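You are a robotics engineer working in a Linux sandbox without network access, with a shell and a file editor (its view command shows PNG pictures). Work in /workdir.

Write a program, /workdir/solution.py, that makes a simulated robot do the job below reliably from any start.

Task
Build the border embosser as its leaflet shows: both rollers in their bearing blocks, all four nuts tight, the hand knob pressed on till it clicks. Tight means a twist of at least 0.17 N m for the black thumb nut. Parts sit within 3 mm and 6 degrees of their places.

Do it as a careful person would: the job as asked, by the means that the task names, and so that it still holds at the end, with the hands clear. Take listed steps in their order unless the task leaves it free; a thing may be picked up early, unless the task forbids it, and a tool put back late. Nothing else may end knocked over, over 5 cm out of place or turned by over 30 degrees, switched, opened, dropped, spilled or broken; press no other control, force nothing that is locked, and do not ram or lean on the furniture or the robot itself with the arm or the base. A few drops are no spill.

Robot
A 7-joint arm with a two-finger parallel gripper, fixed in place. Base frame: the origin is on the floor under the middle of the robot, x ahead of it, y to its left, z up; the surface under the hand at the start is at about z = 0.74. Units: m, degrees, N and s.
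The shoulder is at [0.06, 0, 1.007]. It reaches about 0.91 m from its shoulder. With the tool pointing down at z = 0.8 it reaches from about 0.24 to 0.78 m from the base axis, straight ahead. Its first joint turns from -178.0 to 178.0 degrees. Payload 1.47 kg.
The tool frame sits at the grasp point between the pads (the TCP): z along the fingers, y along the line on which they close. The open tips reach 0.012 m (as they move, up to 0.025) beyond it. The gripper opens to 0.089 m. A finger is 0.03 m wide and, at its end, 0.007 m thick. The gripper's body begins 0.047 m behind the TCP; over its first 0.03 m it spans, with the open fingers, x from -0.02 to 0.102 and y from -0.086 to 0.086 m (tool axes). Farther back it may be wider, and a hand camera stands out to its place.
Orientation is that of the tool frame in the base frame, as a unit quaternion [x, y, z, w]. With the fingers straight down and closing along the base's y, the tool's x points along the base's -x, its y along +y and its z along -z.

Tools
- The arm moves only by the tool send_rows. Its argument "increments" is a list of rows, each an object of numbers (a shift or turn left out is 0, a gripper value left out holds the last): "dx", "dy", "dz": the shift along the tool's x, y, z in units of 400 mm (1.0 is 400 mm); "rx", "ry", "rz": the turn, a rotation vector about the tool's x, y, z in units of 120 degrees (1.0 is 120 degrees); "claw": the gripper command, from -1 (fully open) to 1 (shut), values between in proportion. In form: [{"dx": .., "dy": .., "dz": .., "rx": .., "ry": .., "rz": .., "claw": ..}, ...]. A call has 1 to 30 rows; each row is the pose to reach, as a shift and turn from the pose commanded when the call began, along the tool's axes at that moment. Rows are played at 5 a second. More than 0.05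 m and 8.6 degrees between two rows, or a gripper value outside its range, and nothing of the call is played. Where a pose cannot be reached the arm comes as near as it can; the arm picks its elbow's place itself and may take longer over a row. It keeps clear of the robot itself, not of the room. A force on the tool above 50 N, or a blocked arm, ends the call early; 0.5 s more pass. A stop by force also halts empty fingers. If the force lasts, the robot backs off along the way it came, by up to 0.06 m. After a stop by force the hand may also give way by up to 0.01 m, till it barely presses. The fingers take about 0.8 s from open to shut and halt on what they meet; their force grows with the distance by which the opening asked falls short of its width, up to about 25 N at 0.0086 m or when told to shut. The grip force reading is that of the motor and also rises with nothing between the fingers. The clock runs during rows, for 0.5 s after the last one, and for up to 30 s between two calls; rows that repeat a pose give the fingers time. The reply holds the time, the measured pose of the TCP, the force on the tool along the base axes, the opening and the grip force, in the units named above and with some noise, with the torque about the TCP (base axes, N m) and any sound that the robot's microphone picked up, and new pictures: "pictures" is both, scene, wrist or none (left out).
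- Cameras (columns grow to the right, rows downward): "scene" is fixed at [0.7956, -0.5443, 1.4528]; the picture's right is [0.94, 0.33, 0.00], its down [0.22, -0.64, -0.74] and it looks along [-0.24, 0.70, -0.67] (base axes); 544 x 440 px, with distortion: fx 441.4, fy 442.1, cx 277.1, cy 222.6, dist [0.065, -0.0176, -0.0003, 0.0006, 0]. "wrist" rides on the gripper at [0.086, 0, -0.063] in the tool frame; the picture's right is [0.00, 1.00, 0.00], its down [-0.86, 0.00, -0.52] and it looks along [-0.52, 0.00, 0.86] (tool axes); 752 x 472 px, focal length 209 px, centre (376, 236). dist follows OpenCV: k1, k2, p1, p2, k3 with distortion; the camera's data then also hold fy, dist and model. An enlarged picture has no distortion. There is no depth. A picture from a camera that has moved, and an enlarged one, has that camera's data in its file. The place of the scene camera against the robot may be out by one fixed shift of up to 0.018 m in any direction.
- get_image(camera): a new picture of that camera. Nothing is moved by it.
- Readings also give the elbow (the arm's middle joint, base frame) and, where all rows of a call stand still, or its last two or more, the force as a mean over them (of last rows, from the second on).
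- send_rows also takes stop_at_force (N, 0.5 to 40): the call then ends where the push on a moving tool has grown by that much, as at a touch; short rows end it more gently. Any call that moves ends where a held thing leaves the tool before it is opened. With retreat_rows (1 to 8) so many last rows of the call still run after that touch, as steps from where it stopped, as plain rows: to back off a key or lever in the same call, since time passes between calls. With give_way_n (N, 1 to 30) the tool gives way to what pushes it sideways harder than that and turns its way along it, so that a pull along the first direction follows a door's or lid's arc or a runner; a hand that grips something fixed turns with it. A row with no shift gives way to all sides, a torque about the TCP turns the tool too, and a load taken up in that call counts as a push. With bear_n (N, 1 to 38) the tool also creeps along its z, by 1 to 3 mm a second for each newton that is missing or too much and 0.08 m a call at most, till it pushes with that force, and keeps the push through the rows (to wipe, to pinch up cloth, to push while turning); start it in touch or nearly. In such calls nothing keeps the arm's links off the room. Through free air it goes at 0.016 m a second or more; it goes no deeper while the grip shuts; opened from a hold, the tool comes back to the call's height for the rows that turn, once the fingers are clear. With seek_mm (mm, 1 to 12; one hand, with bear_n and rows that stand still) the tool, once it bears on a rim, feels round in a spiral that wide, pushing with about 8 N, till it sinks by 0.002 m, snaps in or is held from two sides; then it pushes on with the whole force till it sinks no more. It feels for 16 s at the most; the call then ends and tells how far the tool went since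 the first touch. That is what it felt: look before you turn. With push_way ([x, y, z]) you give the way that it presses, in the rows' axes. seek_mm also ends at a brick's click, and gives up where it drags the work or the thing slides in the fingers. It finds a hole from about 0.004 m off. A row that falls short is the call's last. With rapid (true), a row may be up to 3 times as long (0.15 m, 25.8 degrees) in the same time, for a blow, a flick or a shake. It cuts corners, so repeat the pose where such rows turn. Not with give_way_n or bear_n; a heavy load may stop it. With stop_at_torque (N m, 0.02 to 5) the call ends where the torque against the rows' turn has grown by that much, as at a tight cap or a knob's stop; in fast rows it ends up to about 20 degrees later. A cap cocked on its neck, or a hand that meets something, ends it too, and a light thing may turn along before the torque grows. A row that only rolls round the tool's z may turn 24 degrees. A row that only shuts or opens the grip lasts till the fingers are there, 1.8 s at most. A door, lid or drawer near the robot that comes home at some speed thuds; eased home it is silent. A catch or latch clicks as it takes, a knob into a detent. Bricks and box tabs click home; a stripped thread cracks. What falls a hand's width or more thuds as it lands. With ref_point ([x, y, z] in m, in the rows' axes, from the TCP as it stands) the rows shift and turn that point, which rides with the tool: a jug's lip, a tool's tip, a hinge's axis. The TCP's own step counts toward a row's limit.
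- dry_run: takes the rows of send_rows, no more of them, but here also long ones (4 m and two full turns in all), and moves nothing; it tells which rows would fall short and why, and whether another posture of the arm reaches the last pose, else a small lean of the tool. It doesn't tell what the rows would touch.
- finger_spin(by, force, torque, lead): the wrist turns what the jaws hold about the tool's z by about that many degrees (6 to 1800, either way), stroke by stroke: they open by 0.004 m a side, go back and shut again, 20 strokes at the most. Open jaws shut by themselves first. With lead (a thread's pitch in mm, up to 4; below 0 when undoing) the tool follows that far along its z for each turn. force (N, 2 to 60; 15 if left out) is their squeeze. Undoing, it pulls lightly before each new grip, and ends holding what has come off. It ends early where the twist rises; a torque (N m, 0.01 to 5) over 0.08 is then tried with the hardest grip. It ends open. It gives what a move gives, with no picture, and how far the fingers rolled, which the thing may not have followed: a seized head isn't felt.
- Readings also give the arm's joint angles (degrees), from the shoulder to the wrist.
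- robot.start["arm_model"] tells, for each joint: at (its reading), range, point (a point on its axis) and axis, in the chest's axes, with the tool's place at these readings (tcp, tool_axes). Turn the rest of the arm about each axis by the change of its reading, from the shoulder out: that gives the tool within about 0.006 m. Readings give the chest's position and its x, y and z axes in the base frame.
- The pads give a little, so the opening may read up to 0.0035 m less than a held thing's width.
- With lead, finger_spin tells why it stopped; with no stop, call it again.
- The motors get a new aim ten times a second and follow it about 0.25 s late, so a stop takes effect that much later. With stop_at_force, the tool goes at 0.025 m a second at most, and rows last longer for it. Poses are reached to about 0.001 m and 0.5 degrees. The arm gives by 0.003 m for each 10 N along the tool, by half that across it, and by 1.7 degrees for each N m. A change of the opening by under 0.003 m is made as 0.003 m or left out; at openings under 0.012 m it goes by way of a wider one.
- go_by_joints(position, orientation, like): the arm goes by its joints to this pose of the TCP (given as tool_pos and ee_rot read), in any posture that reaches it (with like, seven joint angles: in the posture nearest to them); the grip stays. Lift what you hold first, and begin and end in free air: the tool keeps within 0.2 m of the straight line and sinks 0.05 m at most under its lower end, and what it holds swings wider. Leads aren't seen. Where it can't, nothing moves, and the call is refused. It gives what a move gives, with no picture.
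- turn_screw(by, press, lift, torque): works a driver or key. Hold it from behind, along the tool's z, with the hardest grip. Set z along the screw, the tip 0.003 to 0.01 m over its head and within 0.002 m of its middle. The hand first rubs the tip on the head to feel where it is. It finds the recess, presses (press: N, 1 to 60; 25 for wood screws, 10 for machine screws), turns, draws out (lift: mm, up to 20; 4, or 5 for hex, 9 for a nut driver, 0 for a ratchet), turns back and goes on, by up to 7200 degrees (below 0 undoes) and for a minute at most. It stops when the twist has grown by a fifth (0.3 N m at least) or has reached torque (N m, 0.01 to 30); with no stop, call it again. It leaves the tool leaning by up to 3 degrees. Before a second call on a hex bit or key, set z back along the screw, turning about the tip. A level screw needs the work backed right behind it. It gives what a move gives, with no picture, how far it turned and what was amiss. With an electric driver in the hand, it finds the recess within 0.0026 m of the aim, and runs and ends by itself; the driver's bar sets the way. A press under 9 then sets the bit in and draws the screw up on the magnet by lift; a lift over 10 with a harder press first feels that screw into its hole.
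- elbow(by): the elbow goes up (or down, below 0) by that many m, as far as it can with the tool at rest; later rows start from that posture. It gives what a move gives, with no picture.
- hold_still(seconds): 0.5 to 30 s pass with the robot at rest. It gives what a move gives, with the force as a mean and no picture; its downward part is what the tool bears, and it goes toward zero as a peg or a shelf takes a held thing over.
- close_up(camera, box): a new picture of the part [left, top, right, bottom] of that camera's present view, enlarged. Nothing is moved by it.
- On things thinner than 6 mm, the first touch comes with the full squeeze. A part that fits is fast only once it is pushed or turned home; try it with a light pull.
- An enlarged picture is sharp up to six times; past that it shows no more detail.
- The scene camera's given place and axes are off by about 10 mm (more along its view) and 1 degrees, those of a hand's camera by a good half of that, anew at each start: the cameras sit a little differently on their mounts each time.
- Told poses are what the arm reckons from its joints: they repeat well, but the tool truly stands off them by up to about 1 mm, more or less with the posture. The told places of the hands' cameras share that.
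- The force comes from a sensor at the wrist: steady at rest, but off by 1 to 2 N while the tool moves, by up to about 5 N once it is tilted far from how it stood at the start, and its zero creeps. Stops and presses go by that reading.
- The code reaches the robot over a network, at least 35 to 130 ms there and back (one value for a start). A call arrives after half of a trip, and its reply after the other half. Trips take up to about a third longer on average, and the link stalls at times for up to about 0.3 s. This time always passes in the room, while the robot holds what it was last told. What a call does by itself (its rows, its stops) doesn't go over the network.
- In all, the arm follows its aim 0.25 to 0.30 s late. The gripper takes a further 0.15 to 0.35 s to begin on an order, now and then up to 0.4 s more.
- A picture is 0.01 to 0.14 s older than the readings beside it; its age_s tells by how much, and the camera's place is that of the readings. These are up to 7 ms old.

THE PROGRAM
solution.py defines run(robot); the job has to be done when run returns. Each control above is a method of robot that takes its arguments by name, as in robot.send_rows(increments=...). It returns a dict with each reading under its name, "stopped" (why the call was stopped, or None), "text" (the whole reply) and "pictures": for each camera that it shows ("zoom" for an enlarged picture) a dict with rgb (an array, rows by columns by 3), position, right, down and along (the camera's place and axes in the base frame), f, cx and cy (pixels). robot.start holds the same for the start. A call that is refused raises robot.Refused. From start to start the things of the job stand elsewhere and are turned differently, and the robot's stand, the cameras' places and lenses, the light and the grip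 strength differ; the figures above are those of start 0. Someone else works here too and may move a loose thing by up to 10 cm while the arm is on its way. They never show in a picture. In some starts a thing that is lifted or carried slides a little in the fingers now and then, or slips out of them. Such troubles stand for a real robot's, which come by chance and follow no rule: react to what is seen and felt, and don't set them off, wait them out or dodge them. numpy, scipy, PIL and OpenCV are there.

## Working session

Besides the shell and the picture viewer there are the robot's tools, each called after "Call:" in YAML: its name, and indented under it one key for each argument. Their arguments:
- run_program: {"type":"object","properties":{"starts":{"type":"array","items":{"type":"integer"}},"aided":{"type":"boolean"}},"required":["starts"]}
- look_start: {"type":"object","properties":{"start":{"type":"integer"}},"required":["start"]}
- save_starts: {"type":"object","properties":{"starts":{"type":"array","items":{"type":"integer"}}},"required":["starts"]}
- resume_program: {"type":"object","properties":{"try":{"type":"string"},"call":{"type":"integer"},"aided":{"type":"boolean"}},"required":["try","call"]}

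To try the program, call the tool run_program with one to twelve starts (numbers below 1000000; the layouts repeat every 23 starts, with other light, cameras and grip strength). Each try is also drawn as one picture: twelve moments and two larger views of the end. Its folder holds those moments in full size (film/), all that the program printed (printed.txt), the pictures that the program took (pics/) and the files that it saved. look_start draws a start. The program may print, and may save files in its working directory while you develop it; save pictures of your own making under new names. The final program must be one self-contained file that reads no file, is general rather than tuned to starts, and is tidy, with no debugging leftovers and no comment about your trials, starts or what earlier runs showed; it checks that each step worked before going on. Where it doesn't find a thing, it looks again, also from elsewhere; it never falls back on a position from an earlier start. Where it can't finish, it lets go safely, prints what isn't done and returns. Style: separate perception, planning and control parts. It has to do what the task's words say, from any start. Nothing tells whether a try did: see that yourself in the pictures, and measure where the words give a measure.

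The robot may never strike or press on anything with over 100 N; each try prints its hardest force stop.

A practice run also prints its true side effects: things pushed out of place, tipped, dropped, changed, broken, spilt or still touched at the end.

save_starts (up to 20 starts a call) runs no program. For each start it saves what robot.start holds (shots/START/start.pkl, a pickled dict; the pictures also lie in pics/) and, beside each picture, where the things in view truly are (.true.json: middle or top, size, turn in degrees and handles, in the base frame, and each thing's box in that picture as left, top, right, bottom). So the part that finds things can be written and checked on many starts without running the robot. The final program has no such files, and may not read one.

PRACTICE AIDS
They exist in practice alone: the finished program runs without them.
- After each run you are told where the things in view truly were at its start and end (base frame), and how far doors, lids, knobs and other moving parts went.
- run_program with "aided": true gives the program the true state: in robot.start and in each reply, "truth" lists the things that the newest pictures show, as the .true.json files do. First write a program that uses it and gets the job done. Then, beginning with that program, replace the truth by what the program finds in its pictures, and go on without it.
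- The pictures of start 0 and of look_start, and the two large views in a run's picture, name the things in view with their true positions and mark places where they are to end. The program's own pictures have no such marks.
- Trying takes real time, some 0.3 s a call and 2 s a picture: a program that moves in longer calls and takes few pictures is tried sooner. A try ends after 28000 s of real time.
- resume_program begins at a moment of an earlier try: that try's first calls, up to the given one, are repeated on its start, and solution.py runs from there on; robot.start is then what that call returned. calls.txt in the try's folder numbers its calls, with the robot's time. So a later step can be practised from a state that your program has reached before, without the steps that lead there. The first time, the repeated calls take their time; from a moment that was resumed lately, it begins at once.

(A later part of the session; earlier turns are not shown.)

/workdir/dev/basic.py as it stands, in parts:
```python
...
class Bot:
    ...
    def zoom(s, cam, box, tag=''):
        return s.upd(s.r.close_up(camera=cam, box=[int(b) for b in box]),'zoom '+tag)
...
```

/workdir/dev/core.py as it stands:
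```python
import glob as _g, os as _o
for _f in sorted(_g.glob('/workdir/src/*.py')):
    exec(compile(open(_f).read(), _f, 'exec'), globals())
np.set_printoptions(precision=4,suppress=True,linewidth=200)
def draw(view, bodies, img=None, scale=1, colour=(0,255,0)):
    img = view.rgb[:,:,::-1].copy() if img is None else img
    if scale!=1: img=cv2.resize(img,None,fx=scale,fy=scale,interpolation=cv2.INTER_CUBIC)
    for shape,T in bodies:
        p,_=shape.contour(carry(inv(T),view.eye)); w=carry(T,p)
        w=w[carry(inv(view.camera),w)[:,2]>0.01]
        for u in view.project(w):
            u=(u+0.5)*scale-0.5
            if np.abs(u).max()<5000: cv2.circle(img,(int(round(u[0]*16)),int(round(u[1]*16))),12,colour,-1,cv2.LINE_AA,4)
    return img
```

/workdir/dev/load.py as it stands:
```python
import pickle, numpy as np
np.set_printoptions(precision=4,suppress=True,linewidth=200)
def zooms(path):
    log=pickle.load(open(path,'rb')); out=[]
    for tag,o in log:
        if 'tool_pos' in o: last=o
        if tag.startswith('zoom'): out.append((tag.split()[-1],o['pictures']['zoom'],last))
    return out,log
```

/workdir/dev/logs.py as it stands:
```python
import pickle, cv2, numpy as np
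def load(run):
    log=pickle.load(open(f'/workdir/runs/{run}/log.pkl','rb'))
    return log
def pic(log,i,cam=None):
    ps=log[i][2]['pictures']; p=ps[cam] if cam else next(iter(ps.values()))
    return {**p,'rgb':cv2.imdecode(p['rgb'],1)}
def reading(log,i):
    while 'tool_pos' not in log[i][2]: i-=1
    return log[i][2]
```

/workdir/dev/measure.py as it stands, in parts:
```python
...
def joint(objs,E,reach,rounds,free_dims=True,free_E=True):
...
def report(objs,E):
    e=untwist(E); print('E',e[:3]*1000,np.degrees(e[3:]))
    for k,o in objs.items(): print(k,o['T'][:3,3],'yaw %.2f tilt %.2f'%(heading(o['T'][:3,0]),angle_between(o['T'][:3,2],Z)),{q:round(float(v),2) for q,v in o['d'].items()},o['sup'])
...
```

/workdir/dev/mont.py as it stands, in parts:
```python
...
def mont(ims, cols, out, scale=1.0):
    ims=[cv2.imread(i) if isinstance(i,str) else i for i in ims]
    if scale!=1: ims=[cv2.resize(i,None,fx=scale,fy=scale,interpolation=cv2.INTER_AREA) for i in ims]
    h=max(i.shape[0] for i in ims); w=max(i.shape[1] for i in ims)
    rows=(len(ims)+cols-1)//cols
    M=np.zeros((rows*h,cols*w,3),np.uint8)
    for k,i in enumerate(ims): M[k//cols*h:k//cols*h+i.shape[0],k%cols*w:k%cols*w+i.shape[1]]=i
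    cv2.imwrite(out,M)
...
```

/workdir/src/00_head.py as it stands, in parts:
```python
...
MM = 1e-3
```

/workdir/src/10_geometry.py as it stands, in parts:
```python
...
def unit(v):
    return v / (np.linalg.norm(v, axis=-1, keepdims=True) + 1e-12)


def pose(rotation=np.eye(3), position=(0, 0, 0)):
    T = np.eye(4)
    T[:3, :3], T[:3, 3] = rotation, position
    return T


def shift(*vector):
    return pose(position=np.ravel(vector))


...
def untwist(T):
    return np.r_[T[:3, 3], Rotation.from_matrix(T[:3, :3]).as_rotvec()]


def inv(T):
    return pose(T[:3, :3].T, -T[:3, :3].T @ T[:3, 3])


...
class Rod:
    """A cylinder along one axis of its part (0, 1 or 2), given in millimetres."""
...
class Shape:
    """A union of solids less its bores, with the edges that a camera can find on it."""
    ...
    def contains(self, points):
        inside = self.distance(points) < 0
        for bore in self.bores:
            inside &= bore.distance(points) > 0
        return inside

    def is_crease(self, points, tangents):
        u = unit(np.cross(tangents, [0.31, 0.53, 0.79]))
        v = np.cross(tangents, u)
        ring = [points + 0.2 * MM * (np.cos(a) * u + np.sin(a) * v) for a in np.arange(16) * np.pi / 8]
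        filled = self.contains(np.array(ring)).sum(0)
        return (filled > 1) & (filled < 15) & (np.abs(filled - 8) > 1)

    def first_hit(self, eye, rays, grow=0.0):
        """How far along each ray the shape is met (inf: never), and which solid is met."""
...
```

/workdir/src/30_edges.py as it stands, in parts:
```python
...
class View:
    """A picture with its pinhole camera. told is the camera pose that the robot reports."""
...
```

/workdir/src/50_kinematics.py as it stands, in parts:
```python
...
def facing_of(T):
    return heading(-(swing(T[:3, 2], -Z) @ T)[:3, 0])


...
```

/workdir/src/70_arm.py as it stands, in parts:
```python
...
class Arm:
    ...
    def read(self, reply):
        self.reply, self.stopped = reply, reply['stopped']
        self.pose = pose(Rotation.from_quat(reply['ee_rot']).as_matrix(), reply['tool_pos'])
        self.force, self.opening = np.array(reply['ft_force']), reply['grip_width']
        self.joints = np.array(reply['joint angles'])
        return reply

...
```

View /workdir/view/m.png

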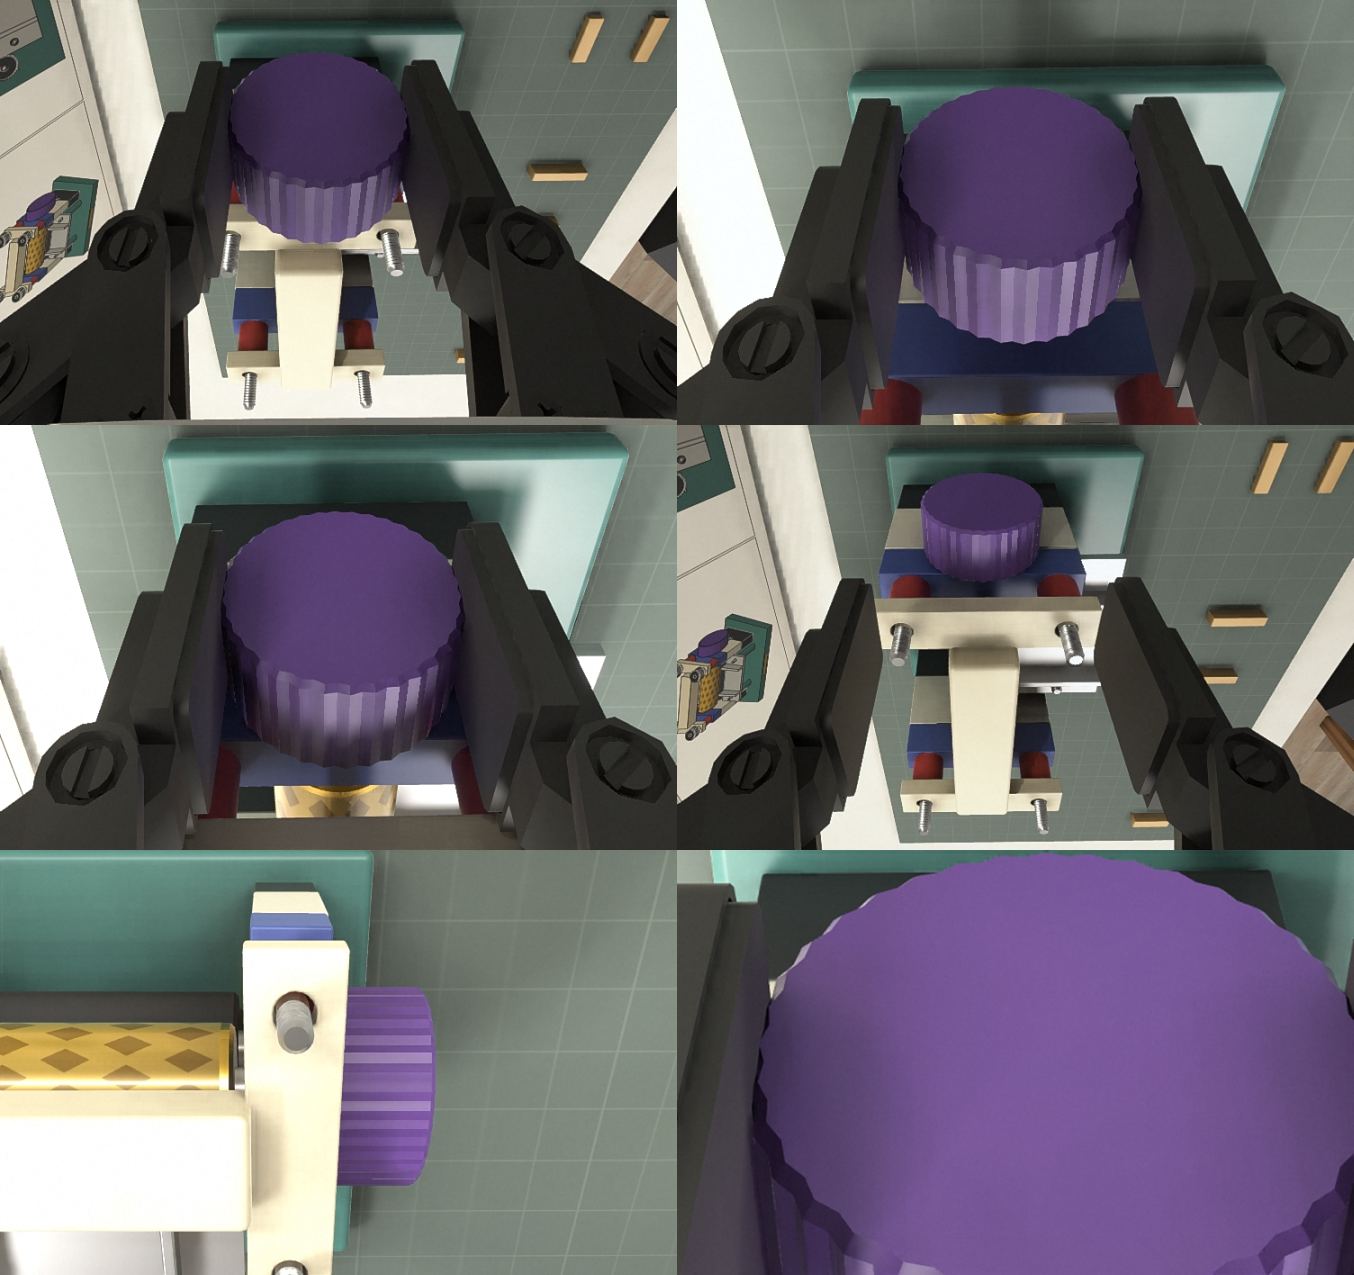

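```bash
cd /workdir; df -h . | tail -1; cat > /tmp/a.py <<'E'
import sys; sys.path.insert(0,'/workdir/dev')
from load import *; from core import *; from mont import mont
Z_,log=zooms('runs/005_start5/log.pkl')
ims=[z['rgb'][:,:,::-1] for t,z,o in Z_ if t in('nut',)]
import glob
ims=[cv2.convertScaleAbs(i,alpha=1.8) for i in ims]
fs=sorted(glob.glob('runs/008_start5/pics/*zoom.png')); print(fs)
ims+=[cv2.convertScaleAbs(cv2.imread(f),alpha=1.8) for f in fs[:3]]
mont(ims,2,'view/m.png',0.9)
E
python3 /tmp/a.py; cat runs/008_start5/printed.txt | cut -c1-260
```

```text
/dev/vda        252G  1.6G   80G   2% /
['runs/008_start5/pics/311_zoom.png', 'runs/008_start5/pics/318_zoom.png', 'runs/008_start5/pics/319_zoom.png', 'runs/008_start5/pics/325_zoom.png', 'runs/008_start5/pics/328_zoom.png', 'runs/008_start5/pics/331_zoom.png', 'runs/008_start5/pics/334_zoom.png', 'runs/008_start5/pics/337_zoom.png', 'runs/008_start5/pics/343_zoom.png', 'runs/008_start5/pics/344_zoom.png', 'runs/008_start5/pics/350_zoom.png', 'runs/008_start5/pics/353_zoom.png']
pick [-2.88 -0.28  1.58] mm [0.05 5.34 0.02] deg sup 0.71
   down [ 0.03 -0.47 -0.52] mm [ 0.   0.  -0.2] deg call 4 F [ 0.3 -0.4  0.5] M [0.07, 0.05, 0.01] w 0.0412 0.1 None t 412.4
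   shut call 5 F [ 0.4 -0.1  0.4] M [0.03, 0.05, 0.01] w 0.0243 27.8 None t 414.2
   lifted call 6 F [ 0.  -0.2  0.3] M [0.04, 0.01, 0.01] w 0.0243 27.2 None t 415.4
   above [0.69 0.36 1.32] mm [0.   0.   0.18] deg call 7 F [ 0.1 -0.1  0.2] M [0.01, 0.01, 0.01] w 0.0243 28.2 None t 419.9
in hand [ 0.09 -0.1  -0.28] mm [ 0.45  3.99 -0.02] deg sup 0.79 | base [ 0.08 -0.67 -0.38] mm [-0.29 -0.23  0.07] deg sup 0.70
   aligned [ 0.95 -0.19 -0.49] mm [-0.15  0.01 -0.27] deg -> [ 0.18 -0.41 -0.28] mm [ 0.23  0.29 -0.27] deg in 3 call 13 F [0.4 0.3 0.1] M [-0.04, 0.06, 0.01] w 0.0243 28.4 None t 424.6
   entered [ 0.99  0.06 -1.28] mm [-0.19  0.11  0.25] deg call 14 F [0.6 0.9 0.8] M [0.02, -0.03, 0.02] w 0.0243 28.2 stopped in row 3: the force on the tool changed by as much as was asked; the commanded pose now lies on the row's line, as far along as the to
on post nut [-1.95 -0.32  5.9 ] mm [ 0.14  4.22 -0.15] deg 0.77 tool [-0.82 -0.12  5.79] mm [ 0.42 -0.17 -0.18] deg
    ['ft_force: [0.6, 0.9, 0.8]', 'moment: [0.02, -0.03, 0.02]', 'grip_width: 0.0243', 'grip_force: 28.2', "joints allow a turn about the tool's z of: [180.0, -170.0]", "stopped in row 3: the force on the tool changed by as much as was asked; the commanded pos
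spun t=454.4 nut [-2.27 -0.41  5.01] mm [ 0.12  4.15 -0.79] deg 0.74 tool [ 1.25 -0.15  5.39] mm [ 0.51  0.04 -0.79] deg
    ['ft_force: [0.3, -0.2, 0.3]', 'mean force: [0.24, -0.19, 0.38]', 'moment: [0.04, 0.06, 0.01]', 'grip_width: 0.0372', 'grip_force: 0.1', 'fingers rolled: 360.0', 'strokes: 4']
spun t=524.8 nut [2.11 0.2  1.72] mm [   6.01    0.99 -160.55] deg 0.75 tool [ 1.12 -0.48  2.68] mm [   0.16    0.82 -160.62] deg
    ['ft_force: [0.5, 0.4, 0.6]', 'mean force: [0.36, 0.24, 0.45]', 'moment: [-0.05, 0.07, 0.01]', 'grip_width: 0.0365', 'grip_force: 0.0', 'fingers rolled: 1060.0', 'strokes: 7']
spun t=592.5 nut [-2.2  -0.71  0.13] mm [ 0.18  4.57 10.03] deg 0.73 tool [ 1.28 -0.06  0.5 ] mm [1.2  0.5  9.98] deg
    ['ft_force: [0.3, 0.2, 0.5]', 'mean force: [0.38, 0.23, 0.51]', 'moment: [-0.01, 0.05, 0.01]', 'grip_width: 0.0352', 'grip_force: 0.0', 'fingers rolled: 776.0', 'strokes: 7', 'stopped: the twist at the wrist rose to the torque asked for']
pick [-3.24 -0.04  1.67] mm [-0.83  5.44 -0.2 ] deg sup 0.71
   down [ 0.21 -0.8  -0.13] mm [-0.25 -0.05  0.13] deg call 26 F [0.4 0.4 0.3] M [-0.04, 0.06, 0.02] w 0.0412 0.0 None t 602.0
   shut call 27 F [0.5 0.2 0.6] M [-0.03, 0.07, 0.02] w 0.0232 28.5 None t 603.6
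   lifted call 28 F [0.4 0.3 0.4] M [-0.02, 0.07, 0.01] w 0.0232 27.6 None t 604.9
   above [0.47 0.06 1.13] mm [-0.2   0.24  0.31] deg call 29 F [0.4 0.1 0.2] M [0.0, 0.06, 0.02] w 0.0232 27.8 None t 609.5
in hand [-0.83  0.19 -0.51] mm [-0.46  4.15 -0.02] deg sup 0.76 | base [ 0.04  0.75 -0.49] mm [ 0.42 -0.15  0.24] deg sup 0.57
   aligned [ 0.68 -0.01 -0.38] mm [ 0.02 -0.04 -0.17] deg -> [-0.87  0.28 -0.79] mm [ 0.01 -0.04  0.34] deg in 3 call 35 F [0.6 0.4 0. ] M [-0.04, 0.08, 0.01] w 0.0232 28.0 None t 614.2
   entered [-1.43 -2.22 -1.01] mm [ 0.1  -0.25  0.19] deg call 36 F [-1.   2.7 -8.4] M [0.05, 0.09, 0.0] w 0.0232 27.9 stopped in row 3: the force on the tool changed by as much as was asked; the commanded pose now lies on the row's line, as far along as the t
on post nut [ 0.53 -4.14  6.91] mm [-0.4  -2.03  0.04] deg 0.29 tool [ 1.82 -2.63  5.54] mm [0.05 0.18 0.05] deg
    ['ft_force: [-1.0, 2.7, -8.4]', 'moment: [0.05, 0.09, 0.0]', 'grip_width: 0.0232', 'grip_force: 27.9', "joints allow a turn about the tool's z of: [180.0, -210.0]", "stopped in row 3: the force on the tool changed by as much as was asked; the commanded pos
spun t=635.6 nut [ 0.19 -3.17  8.48] mm [ 0.9  -0.98 19.4 ] deg 0.43 tool [-0.26 -0.71  8.34] mm [ 0.03  0.39 19.4 ] deg
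    ['ft_force: [0.5, 0.1, 0.6]', 'mean force: [0.5, 0.05, 0.44]', 'moment: [-0.01, 0.08, 0.01]', 'grip_width: 0.0', 'grip_force: 22.5', 'heard: thud', 'fingers rolled: 160.0', 'strokes: 2', 'stopped: the grip shut on nothing']
```

View /workdir/view/m.png

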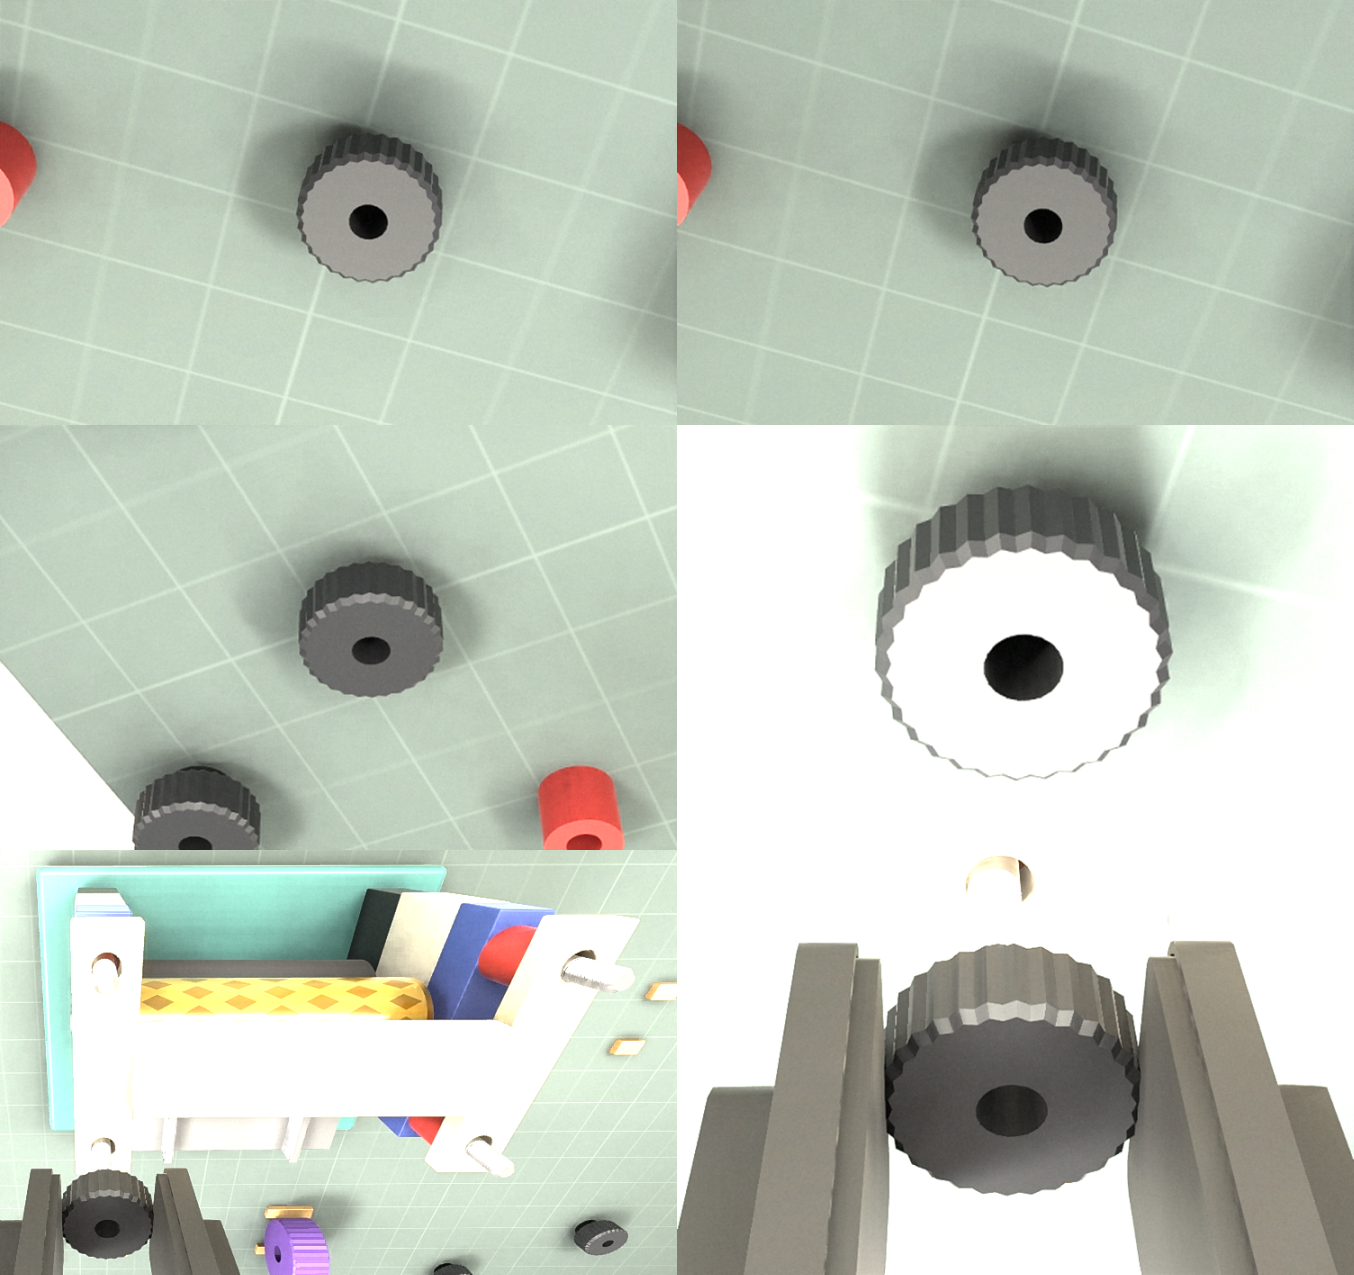

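```bash
cd /workdir; python3 - <<'E'
import re
s=open('src/10_geometry.py').read()
s=s.replace('''    def is_crease(self, points, tangents):
        u = unit(np.cross(tangents, [0.31, 0.53, 0.79]))
        v = np.cross(tangents, u)
        ring = [points + 0.2 * MM * (np.cos(a) * u + np.sin(a) * v) for a in np.arange(16) * np.pi / 8]
        filled = self.contains(np.array(ring)).sum(0)
        return (filled > 1) & (filled < 15) & (np.abs(filled - 8) > 1)
''','''    def is_crease(self, points, tangents):
        """Which points lie on a ridge, or in a corner that is more than the step standing for a chamfer."""
        u = unit(np.cross(tangents, [0.31, 0.53, 0.79]))
        v = np.cross(tangents, u)
        ring = np.array([np.cos(a) * u + np.sin(a) * v for a in np.arange(16) * np.pi / 8])
        near, far = (self.contains(points + radius * MM * ring).sum(0) for radius in (0.2, 2.2))
        return (near > 1) & (near < 7) | (near > 9) & (near < 15) & (far > 8)
''')
open('src/10_geometry.py','w').write(s)
E
cat > dev/measure2.py <<'E'
import sys; sys.path.insert(0,'/workdir/dev')
from measure import *
def nut(d): return Shape([Rod(2,(d['z0'],15-d['c']),d['d']),Rod(2,(7,15),d['dt']),Rod(2,(0,7),14)],[Rod(2,(0,15),d['hd'])],spacing=0.7)
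def knob(d): return Shape([Rod(0,(d['c0'],d['l']-d['c']),d['d']),Rod(0,(0,d['l']),d['dt'])],[Rod(0,(0,12),d['hd'])],spacing=1)
def roller(d): return Shape([Rod(0,(-d['l']+d['c'],d['l']-d['c']),d['d']),Rod(0,(-d['l'],d['l']),d['de']),Rod(0,(-d['s0']+d['sc'],d['s1']-d['sc']),d['sd']),Rod(0,(-d['s0'],d['s1']),d['se'])],spacing=1.5)
Z_,log=zooms('runs/005_start5/log.pkl')
M,E=pickle.load(open('dev/meas5.pkl','rb'))
for k in M: print(k,M[k][1][:3,3],{q:round(float(v),2) for q,v in M[k][0].items()})
V=lambda k:[View(z,E) for t,z,o in Z_ if t==k]
ims=[]
for k in('gold','rubber','knob'):
    ims+=[cv2.convertScaleAbs(v.rgb[:,:,::-1],alpha=1.3) for v in V(k)[1:]]
mont(ims,2,'view/m.png',1)
E
python3 dev/measure2.py; grep -n "seated\|pick\|placed" runs/006_start5/printed.txt | cut -c1-200
```

```text
base [0.4813 0.3096 0.7607] {'w': 83.84, 'y0': -82.0, 'y1': 45.02, 't': 15.07, 'h': 104.25, 'ch': 1.52, 'd': 5.84, 'dt': 3.92, 'px': 60.01, 'py': 27.98, 'ph': 34.68, 'pd': 13.67, 'qx': 39.97, 'qy': -42.94, 'nh': 44.85, 'nd': 5.61}
blue [0.3697 0.474  0.7467] {'w': 7.83, 'l': 38.91, 'h': 15.6, 'hd': 7.2, 'hy': 28.05, 'nd': 10.45}
white [0.2371 0.4495 0.7465] {'w': 7.92, 'l': 38.8, 'h': 30.47, 'hd': 7.2, 'hy': 27.93, 'nd': 10.73}
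black [0.1779 0.5017 0.7466] {'w': 7.82, 'l': 38.72, 'h': 23.59, 'hd': 7.33, 'hy': 27.96, 'nd': 10.91}
bridge [0.1626 0.3753 0.755 ] {'x0': 50.97, 'x1': 68.82, 'l': 38.86, 't': 6.53, 'bx': 51.42, 'by': 11.99, 'bz': 1.19, 'h': 14.25, 'hd': 7.48, 'hx': 59.89, 'hy': 27.94}
feed [0.3459 0.1825 0.7499] {'w': 48.84, 'l': 24.63, 't': 0.59, 'r0': 29.21, 'r1': 29.22, 'rl': 24.66, 'h': 10.62, 'hd': 7.46, 'hx': 39.93, 'hy': -0.03}
knob [0.3995 0.1461 0.7686] {'l': 20.83, 'd': 45.08, 'hd': 10.63}
nut [0.4821 0.0769 0.7464] {'z0': 6.06, 'd': 23.96, 'cd': 14.0, 'hd': 6.47}
spacer [0.5408 0.0418 0.7469] {'h': 13.88, 'd': 15.56, 'hd': 6.92}
gold [0.6476 0.11   0.7608] {'l': 49.03, 'd': 30.01, 's0': 68.83, 's1': 85.2, 'sd': 8.29}
rubber [0.6973 0.1594 0.7615] {'l': 48.98, 'd': 29.83, 's0': 67.6, 's1': 67.76, 'sd': 9.62}
1:pick [0.8  2.06 0.46] mm [0.01 0.33 0.23] deg sup 0.90
9:   seated [ -0.34   0.29 -20.79] mm [-0.14  0.39 -0.14] deg call 16 F [-0.2  0.3  0. ] M [0.01, 0.03, -0.02] w 0.016 27.7 stopped in row 9: the force on the tool changed by as much as was asked; the
12:placed [ 0.26  0.59 -0.04] mm [-0.16  0.1  -0.4 ] deg sup 0.86
13:pick [1.24 1.48 0.64] mm [ 0.27  0.2  -0.22] deg sup 0.95
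21:   seated [ -0.64  -0.09 -19.17] mm [ 0.23  0.19 -0.  ] deg call 31 F [-0.5 -0.6  0.3] M [0.06, 0.01, 0.01] w 0.016 27.6 stopped in row 9: the force on the tool changed by as much as was asked; the
24:placed [-0.12 -1.02 -0.41] mm [0.05 0.26 0.  ] deg sup 0.88
25:pick [1.3  0.19 0.21] mm [ 0.   -0.22  0.04] deg sup 0.83
33:   seated [-0.7  -0.23 -0.49] mm [ 0.1  -0.19  0.46] deg call 49 F [ 0.6 -0.3 -0.2] M [0.09, 0.09, 0.0] w 0.0293 28.0 stopped in row 11: the force on the tool changed by as much as was asked; the c
36:placed [-1.32 -0.09  0.54] mm [-0.    1.15 -0.46] deg sup 0.85
37:pick [ 0.88 -1.29  0.06] mm [-0.72 -0.12 -0.  ] deg sup 0.82
45:   seated [ 0.61 -0.08  0.09] mm [-0.03 -0.06 -0.12] deg call 68 F [-0.4 -0.2  0.9] M [0.06, 0.08, 0.0] w 0.06 27.3 None t 114.7
48:placed [-0.29  0.1  -0.47] mm [-0.79  0.3   0.2 ] deg sup 0.83
```

View /workdir/view/m.png

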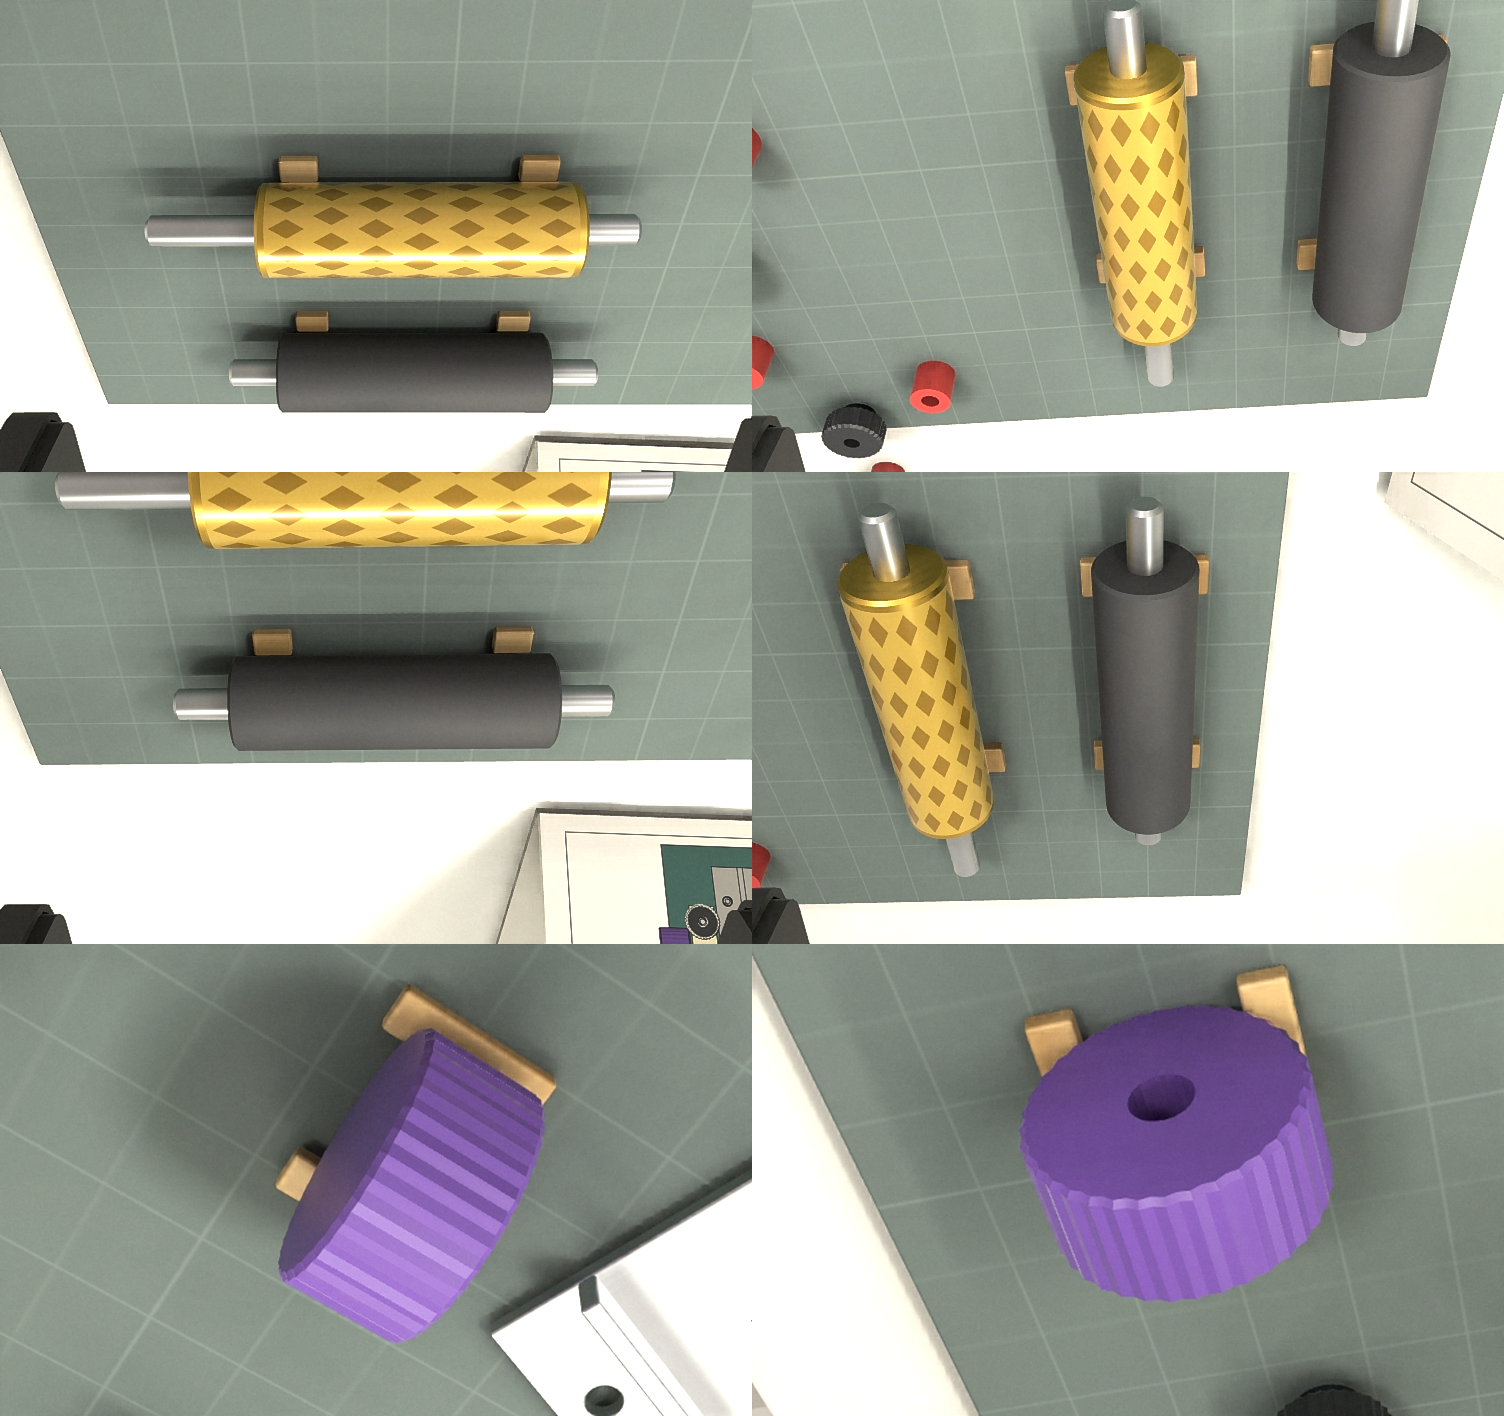

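```bash
cd /workdir; python3 - <<'E'
s=open('dev/measure2.py').read()
s=s[:s.index('ims=[]')]+'''
from logs import load as L, pic, reading
objs=dict(knob=dict(f=knob,d=dict(l=21,c0=0.7,c=1,d=45.3,dt=43.5,hd=10.6),T=M['knob'][1]),
  nut=dict(f=nut,d=dict(z0=6,c=1,d=24.2,dt=22.4,hd=6.5),T=M['nut'][1]),
  gold=dict(f=roller,d=dict(l=49,c=0.8,d=30,de=28.4,s0=69,s1=86,sd=10,se=8,sc=1),T=M['gold'][1]),
  rubber=dict(f=roller,d=dict(l=49,c=0.5,d=30,de=29,s0=69,s1=69,sd=10,se=8,sc=1),T=M['rubber'][1]),
  spacer=dict(f=spacer,d=dict(h=14,d=15.6,hd=7),T=M['spacer'][1]),
  feed=dict(f=feed,d=dict(w=48.85,l=24.65,t=3.8,r0=26.2,r1=29.7,rl=24.6,h=13.6,hd=7.45,hx=40,hy=0),T=M['feed'][1]@shift(0,0,-0.0032)),
  bridge=dict(f=bridge,d=dict(x0=51,x1=68.85,l=38.85,t=7.8,bx=51.5,by=12,bz=1,h=15.7,hd=7.5,hx=60,hy=28),T=M['bridge'][1]@shift(0,0,-0.0012)))
for k in objs: objs[k]['v']=V(k)
for reach in (0.5,0.3): joint(objs,E,reach*MM,3,False,False)
report(objs,E)
for reach in (0.3,0.25,0.2): joint(objs,E,reach*MM,3,True,False)
report(objs,E)
mont([draw(o['v'][i],[(o['f'](o['d']),o['T'])]) for k,o in objs.items() if k in('nut','feed','bridge') for i in (1,2)],2,'view/m.png')
'''
open('dev/measure2.py','w').write(s)
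E
python3 dev/measure2.py | tail -17
```

```text
rubber [0.6973 0.1594 0.7615] {'l': 48.98, 'd': 29.83, 's0': 67.6, 's1': 67.76, 'sd': 9.62}
E [-5.392   1.562   3.0491] [-0.3434  0.1597  0.2467]
knob [0.3995 0.1463 0.7691] yaw -45.68 tilt 0.87 {'l': 21.0, 'c0': 0.7, 'c': 1.0, 'd': 45.3, 'dt': 43.5, 'hd': 10.6} [0.35, 0.36, 0.32]
nut [0.4824 0.0778 0.7466] yaw -0.05 tilt 0.71 {'z0': 6.0, 'c': 1.0, 'd': 24.2, 'dt': 22.4, 'hd': 6.5} [0.53, 0.65, 0.66]
gold [0.6475 0.1103 0.7609] yaw -44.97 tilt 0.04 {'l': 49.0, 'c': 0.8, 'd': 30.0, 'de': 28.4, 's0': 69.0, 's1': 86.0, 'sd': 10.0, 'se': 8.0, 'sc': 1.0} [0.68, 0.69, 0.7]
rubber [0.6973 0.1594 0.7615] yaw -44.97 tilt 0.11 {'l': 49.0, 'c': 0.5, 'd': 30.0, 'de': 29.0, 's0': 69.0, 's1': 69.0, 'sd': 10.0, 'se': 8.0, 'sc': 1.0} [0.73, 0.73, 0.68]
spacer [0.5409 0.0419 0.7468] yaw 0.00 tilt 0.39 {'h': 14.0, 'd': 15.6, 'hd': 7.0} [0.88, 0.87, 0.88]
feed [0.3458 0.1826 0.7466] yaw -155.26 tilt 0.21 {'w': 48.85, 'l': 24.65, 't': 3.8, 'r0': 26.2, 'r1': 29.7, 'rl': 24.6, 'h': 13.6, 'hd': 7.45, 'hx': 40.0, 'hy': 0.0} [0.64, 0.74, 0.78]
bridge [0.1626 0.3753 0.7538] yaw -44.87 tilt 0.07 {'x0': 51.0, 'x1': 68.85, 'l': 38.85, 't': 7.8, 'bx': 51.5, 'by': 12.0, 'bz': 1.0, 'h': 15.7, 'hd': 7.5, 'hx': 60.0, 'hy': 28.0} [0.83, 0.84, 0.75]
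E [-5.392   1.562   3.0491] [-0.3434  0.1597  0.2467]
knob [0.3993 0.1464 0.7689] yaw -45.13 tilt 0.85 {'l': 21.04, 'c0': 0.52, 'c': -0.06, 'd': 45.68, 'dt': 43.92, 'hd': 10.59} [0.74, 0.74, 0.54]
nut [0.4822 0.0778 0.7467] yaw -0.05 tilt 0.46 {'z0': 6.06, 'c': 1.19, 'd': 24.59, 'dt': 22.65, 'hd': 6.48} [0.57, 0.73, 0.71]
gold [0.6476 0.1101 0.761 ] yaw -44.93 tilt 0.06 {'l': 49.71, 'c': 0.79, 'd': 30.02, 'de': 27.79, 's0': 68.66, 's1': 85.65, 'sd': 9.87, 'se': 7.26, 'sc': 0.93} [0.82, 0.79, 0.78]
rubber [0.6973 0.1594 0.7615] yaw -44.96 tilt 0.08 {'l': 49.01, 'c': 0.0, 'd': 29.84, 'de': 29.83, 's0': 68.72, 's1': 68.85, 'sd': 9.86, 'se': 6.81, 'sc': 1.22} [0.82, 0.83, 0.82]
spacer [0.5408 0.0418 0.7469] yaw 0.00 tilt 0.30 {'h': 13.88, 'd': 15.57, 'hd': 6.93} [0.89, 0.88, 0.9]
feed [0.3458 0.1826 0.747 ] yaw -155.26 tilt 0.27 {'w': 48.85, 'l': 24.7, 't': 3.36, 'r0': 26.18, 'r1': 29.71, 'rl': 24.63, 'h': 13.15, 'hd': 7.35, 'hx': 39.87, 'hy': 0.04} [0.66, 0.75, 0.82]
bridge [0.1626 0.3753 0.755 ] yaw -44.89 tilt 0.12 {'x0': 50.98, 'x1': 68.82, 'l': 38.86, 't': 6.56, 'bx': 51.42, 'by': 11.99, 'bz': 1.24, 'h': 14.29, 'hd': 7.48, 'hx': 59.89, 'hy': 27.94} [0.91, 0.92, 0.93]
```

View /workdir/view/m.png

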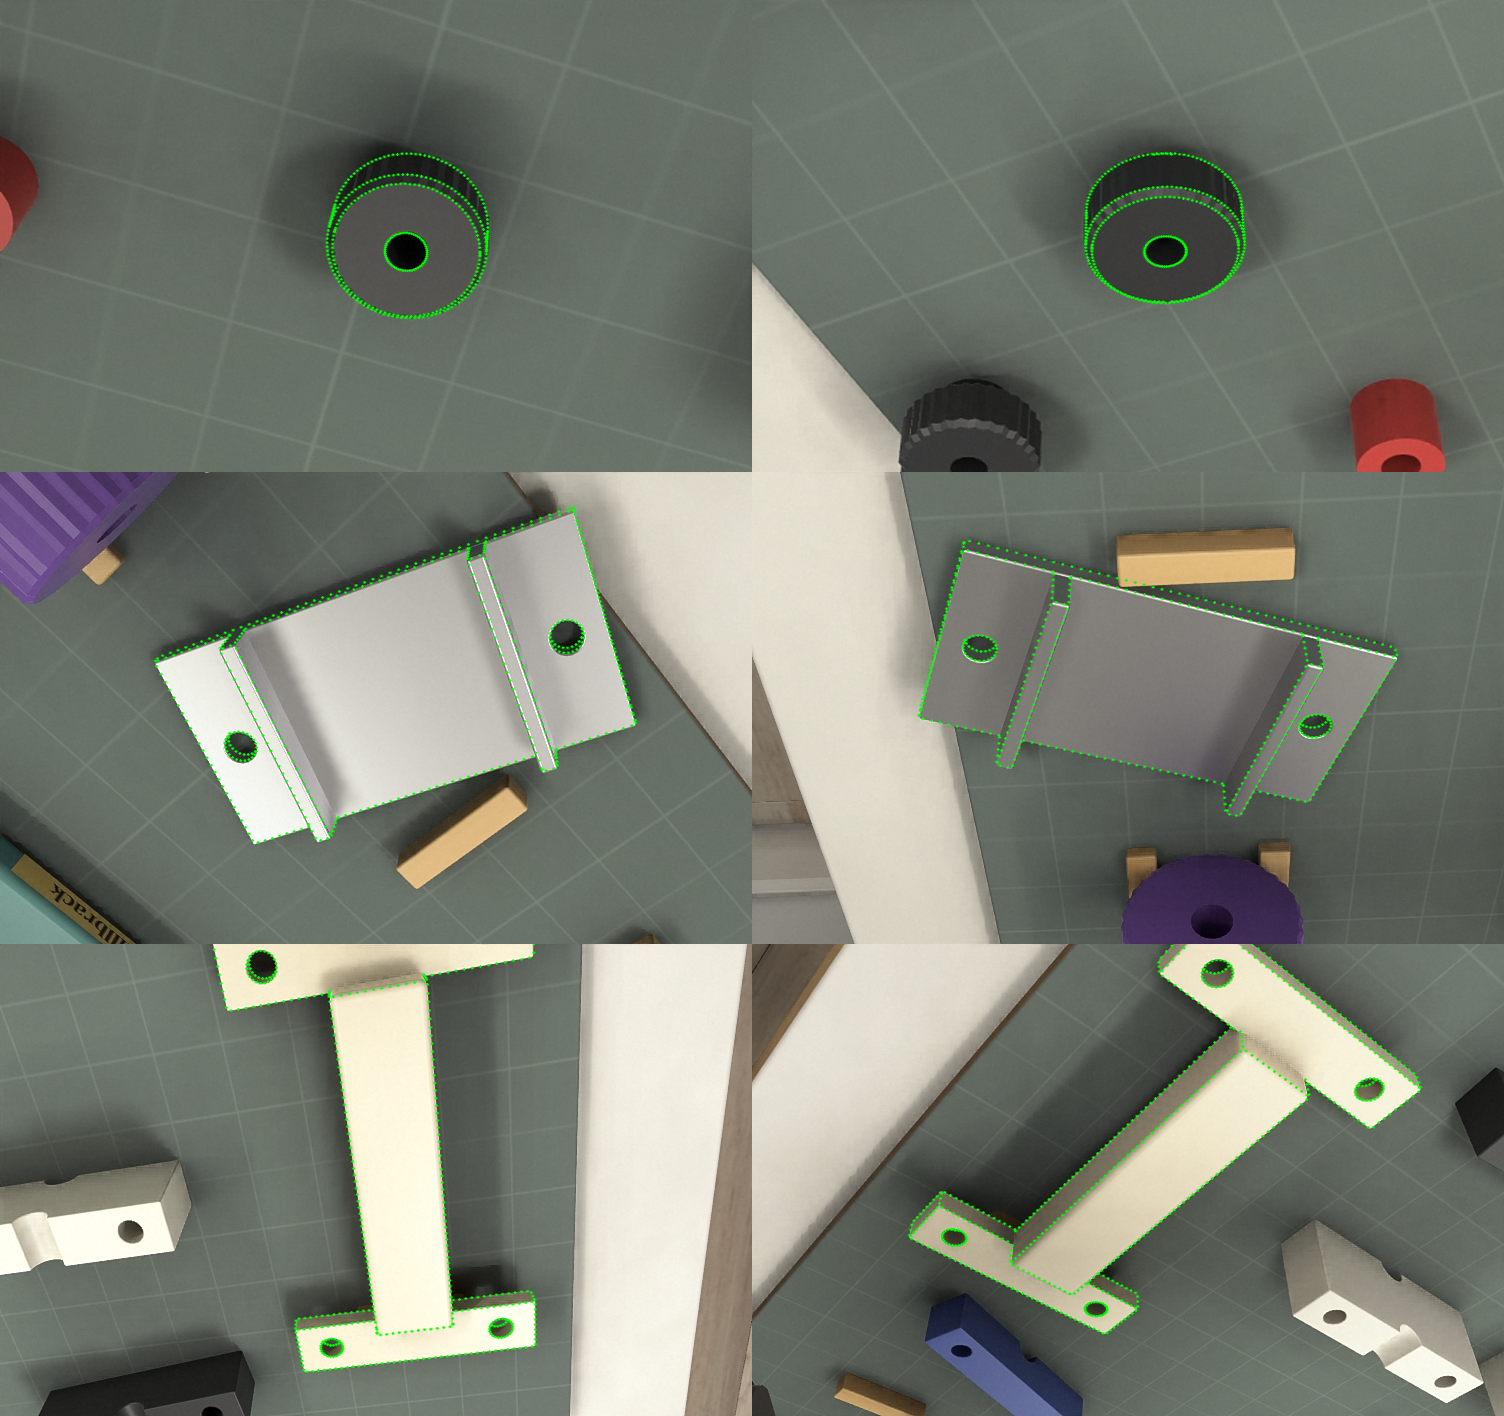

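```bash
cd /workdir; cat > /tmp/a.py <<'E'
import sys; sys.path.insert(0,'/workdir/dev')
from core import *; from logs import *
MOUNT=pose(Rotation.from_matrix(np.array([[0,1,0],[-0.8562,0,-0.5167],[-0.5167,0,0.8562]]).T).as_matrix(),(0.0862,0,-0.0645))
for run in ('006_start5','008_start5'):
    log=load(run)
    for i,(n,kw,o) in enumerate(log):
        if n=='close_up':
            r=reading(log,i); T=pose(Rotation.from_quat(r['ee_rot']).as_matrix(),r['tool_pos']); v=View(pic(log,i))
            S=v.told@inv(MOUNT); e=untwist(inv(T)@S)
            print(i,np.round(r['tool_pos'],3),'facing %4.0f'%facing_of(T),'tool-frame',(e[:3]*1000).round(2),np.degrees(e[3:]).round(2),'world',((S-T)[:3,3]*1000).round(2),r['joint angles'][6])
print(pic(log,i).keys(), {k:v for k,v in pic(log,i).items() if k!='rgb'})
print(reading(log,i)['text'])
E
python3 /tmp/a.py | cut -c1-400
```

```text
3 [0.177 0.502 0.827] facing -129 tool-frame [ 0.59  0.21 -0.49] [-0.08 -0.03 -0.03] world [0.54 0.32 0.49] 29.7
9 [0.439 0.35  0.908] facing -135 tool-frame [ 0.35  0.27 -0.29] [-0.02  0.    0.05] world [0.44 0.06 0.29] -2.3
10 [0.439 0.35  0.908] facing -135 tool-frame [ 0.43  0.2  -0.38] [-0.02  0.01  0.05] world [0.45 0.17 0.38] -2.3
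19 [0.438 0.352 0.91 ] facing -135 tool-frame [0.34 0.45 0.17] [-0.01 -0.09 -0.05] world [ 0.56 -0.07 -0.17] -2.8
21 [0.096 0.549 0.821] facing  -98 tool-frame [ 0.51  0.48 -0.53] [-0.12 -0.01 -0.04] world [0.55 0.44 0.53] 10.7
27 [0.523 0.266 0.911] facing -135 tool-frame [ 0.61  0.24 -0.16] [-0.02 -0.07 -0.03] world [0.6  0.26 0.16] -16.7
28 [0.523 0.266 0.911] facing -135 tool-frame [ 0.61  0.24 -0.16] [-0.02 -0.07 -0.03] world [0.6  0.26 0.16] -16.7
34 [0.524 0.267 0.91 ] facing -135 tool-frame [0.47 0.52 0.16] [-0.01 -0.02 -0.01] world [ 0.7  -0.04 -0.16] -17.1
36 [0.697 0.16  0.824] facing  135 tool-frame [ 0.18 -1.   -0.43] [-0.04 -0.04 -0.08] world [0.83 0.57 0.43] 49.3
42 [0.481 0.31  0.905] facing  135 tool-frame [ 0.3  -0.52  0.03] [-0.03  0.04 -0.08] world [ 0.58  0.15 -0.03] 76.8
43 [0.481 0.31  0.905] facing  135 tool-frame [ 0.38 -0.64 -0.07] [-0.    0.04 -0.07] world [0.72 0.18 0.06] 76.8
52 [0.479 0.31  0.911] facing  134 tool-frame [ 0.35 -0.64 -0.02] [ 0.03 -0.06 -0.11] world [0.71 0.2  0.03] 78.3
55 [0.354 0.165 0.818] facing  -65 tool-frame [-0.14  0.66 -0.13] [-0.04 -0.09 -0.03] world [0.65 0.15 0.13] -78.2
61 [0.438 0.266 0.9  ] facing -135 tool-frame [ 0.79  0.36 -0.36] [-0.02  0.02  0.01] world [0.81 0.31 0.35] -10.9
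62 [0.438 0.266 0.9  ] facing -135 tool-frame [ 0.79  0.36 -0.46] [-0.02  0.02  0.01] world [0.81 0.31 0.45] -10.9
71 [0.437 0.266 0.91 ] facing -135 tool-frame [ 0.45  0.37 -0.18] [ 0.01 -0.02 -0.03] world [0.57 0.06 0.18] -10.4
2 [0.482 0.076 0.825] facing  150 tool-frame [ 0.29 -0.59 -0.37] [ 0.    0.05 -0.05] world [0.54 0.37 0.37] 36.6
8 [0.42  0.333 0.905] facing -135 tool-frame [ 0.37  0.21 -0.27] [-0.01 -0.05  0.04] world [0.41 0.11 0.27] -3.6
9 [0.42  0.333 0.905] facing -135 tool-frame [ 0.37  0.22 -0.36] [-0.02 -0.04  0.04] world [0.42 0.11 0.36] -3.6
15 [0.42  0.334 0.894] facing -135 tool-frame [ 0.52  0.15 -0.24] [ 0.   -0.11  0.01] world [0.47 0.26 0.24] -3.3
17 [0.418 0.332 0.893] facing -136 tool-frame [ 0.72  0.33 -0.18] [ 0.04 -0.09  0.01] world [0.74 0.27 0.18] -0.7
19 [0.418 0.331 0.891] facing   65 tool-frame [-0.68 -0.08 -0.04] [ 0.01  0.04 -0.06] world [0.36 0.58 0.03] 159.7
21 [0.418 0.332 0.888] facing -125 tool-frame [ 0.69  0.46 -0.25] [ 0.01 -0.02 -0.09] world [0.77 0.3  0.26] -8.0
24 [0.469 0.016 0.826] facing  150 tool-frame [-0.12 -0.29 -0.23] [-0.   -0.01 -0.05] world [0.04 0.31 0.23] 32.5
30 [0.46  0.373 0.905] facing -135 tool-frame [ 0.94  0.18 -0.29] [ 0.07  0.02 -0.04] world [0.79 0.53 0.29] 4.5
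31 [0.46  0.373 0.905] facing -135 tool-frame [ 1.02  0.25 -0.37] [ 0.06  0.03 -0.04] world [0.9  0.54 0.38] 4.5
37 [0.456 0.373 0.893] facing -135 tool-frame [ 1.21  0.46 -5.42] [-0.04  0.12 -0.01] world [1.15 0.54 5.43] 4.6
39 [0.458 0.373 0.896] facing -116 tool-frame [ 0.27  0.62 -0.18] [ 0.04 -0.11 -0.07] world [ 0.68 -0.03  0.18] -14.6Traceback (most recent call last):
  File "/tmp/a.py", line 11, in <module>
    print(pic(log,i).keys(), {k:v for k,v in pic(log,i).items() if k!='rgb'})
          ~~~^^^^^^^
  File "/workdir/dev/logs.py", line 6, in pic
    ps=log[i][2]['pictures']; p=ps[cam] if cam else next(iter(ps.values()))
                                                    ~~~~^^^^^^^^^^^^^^^^^^^
StopIteration
```

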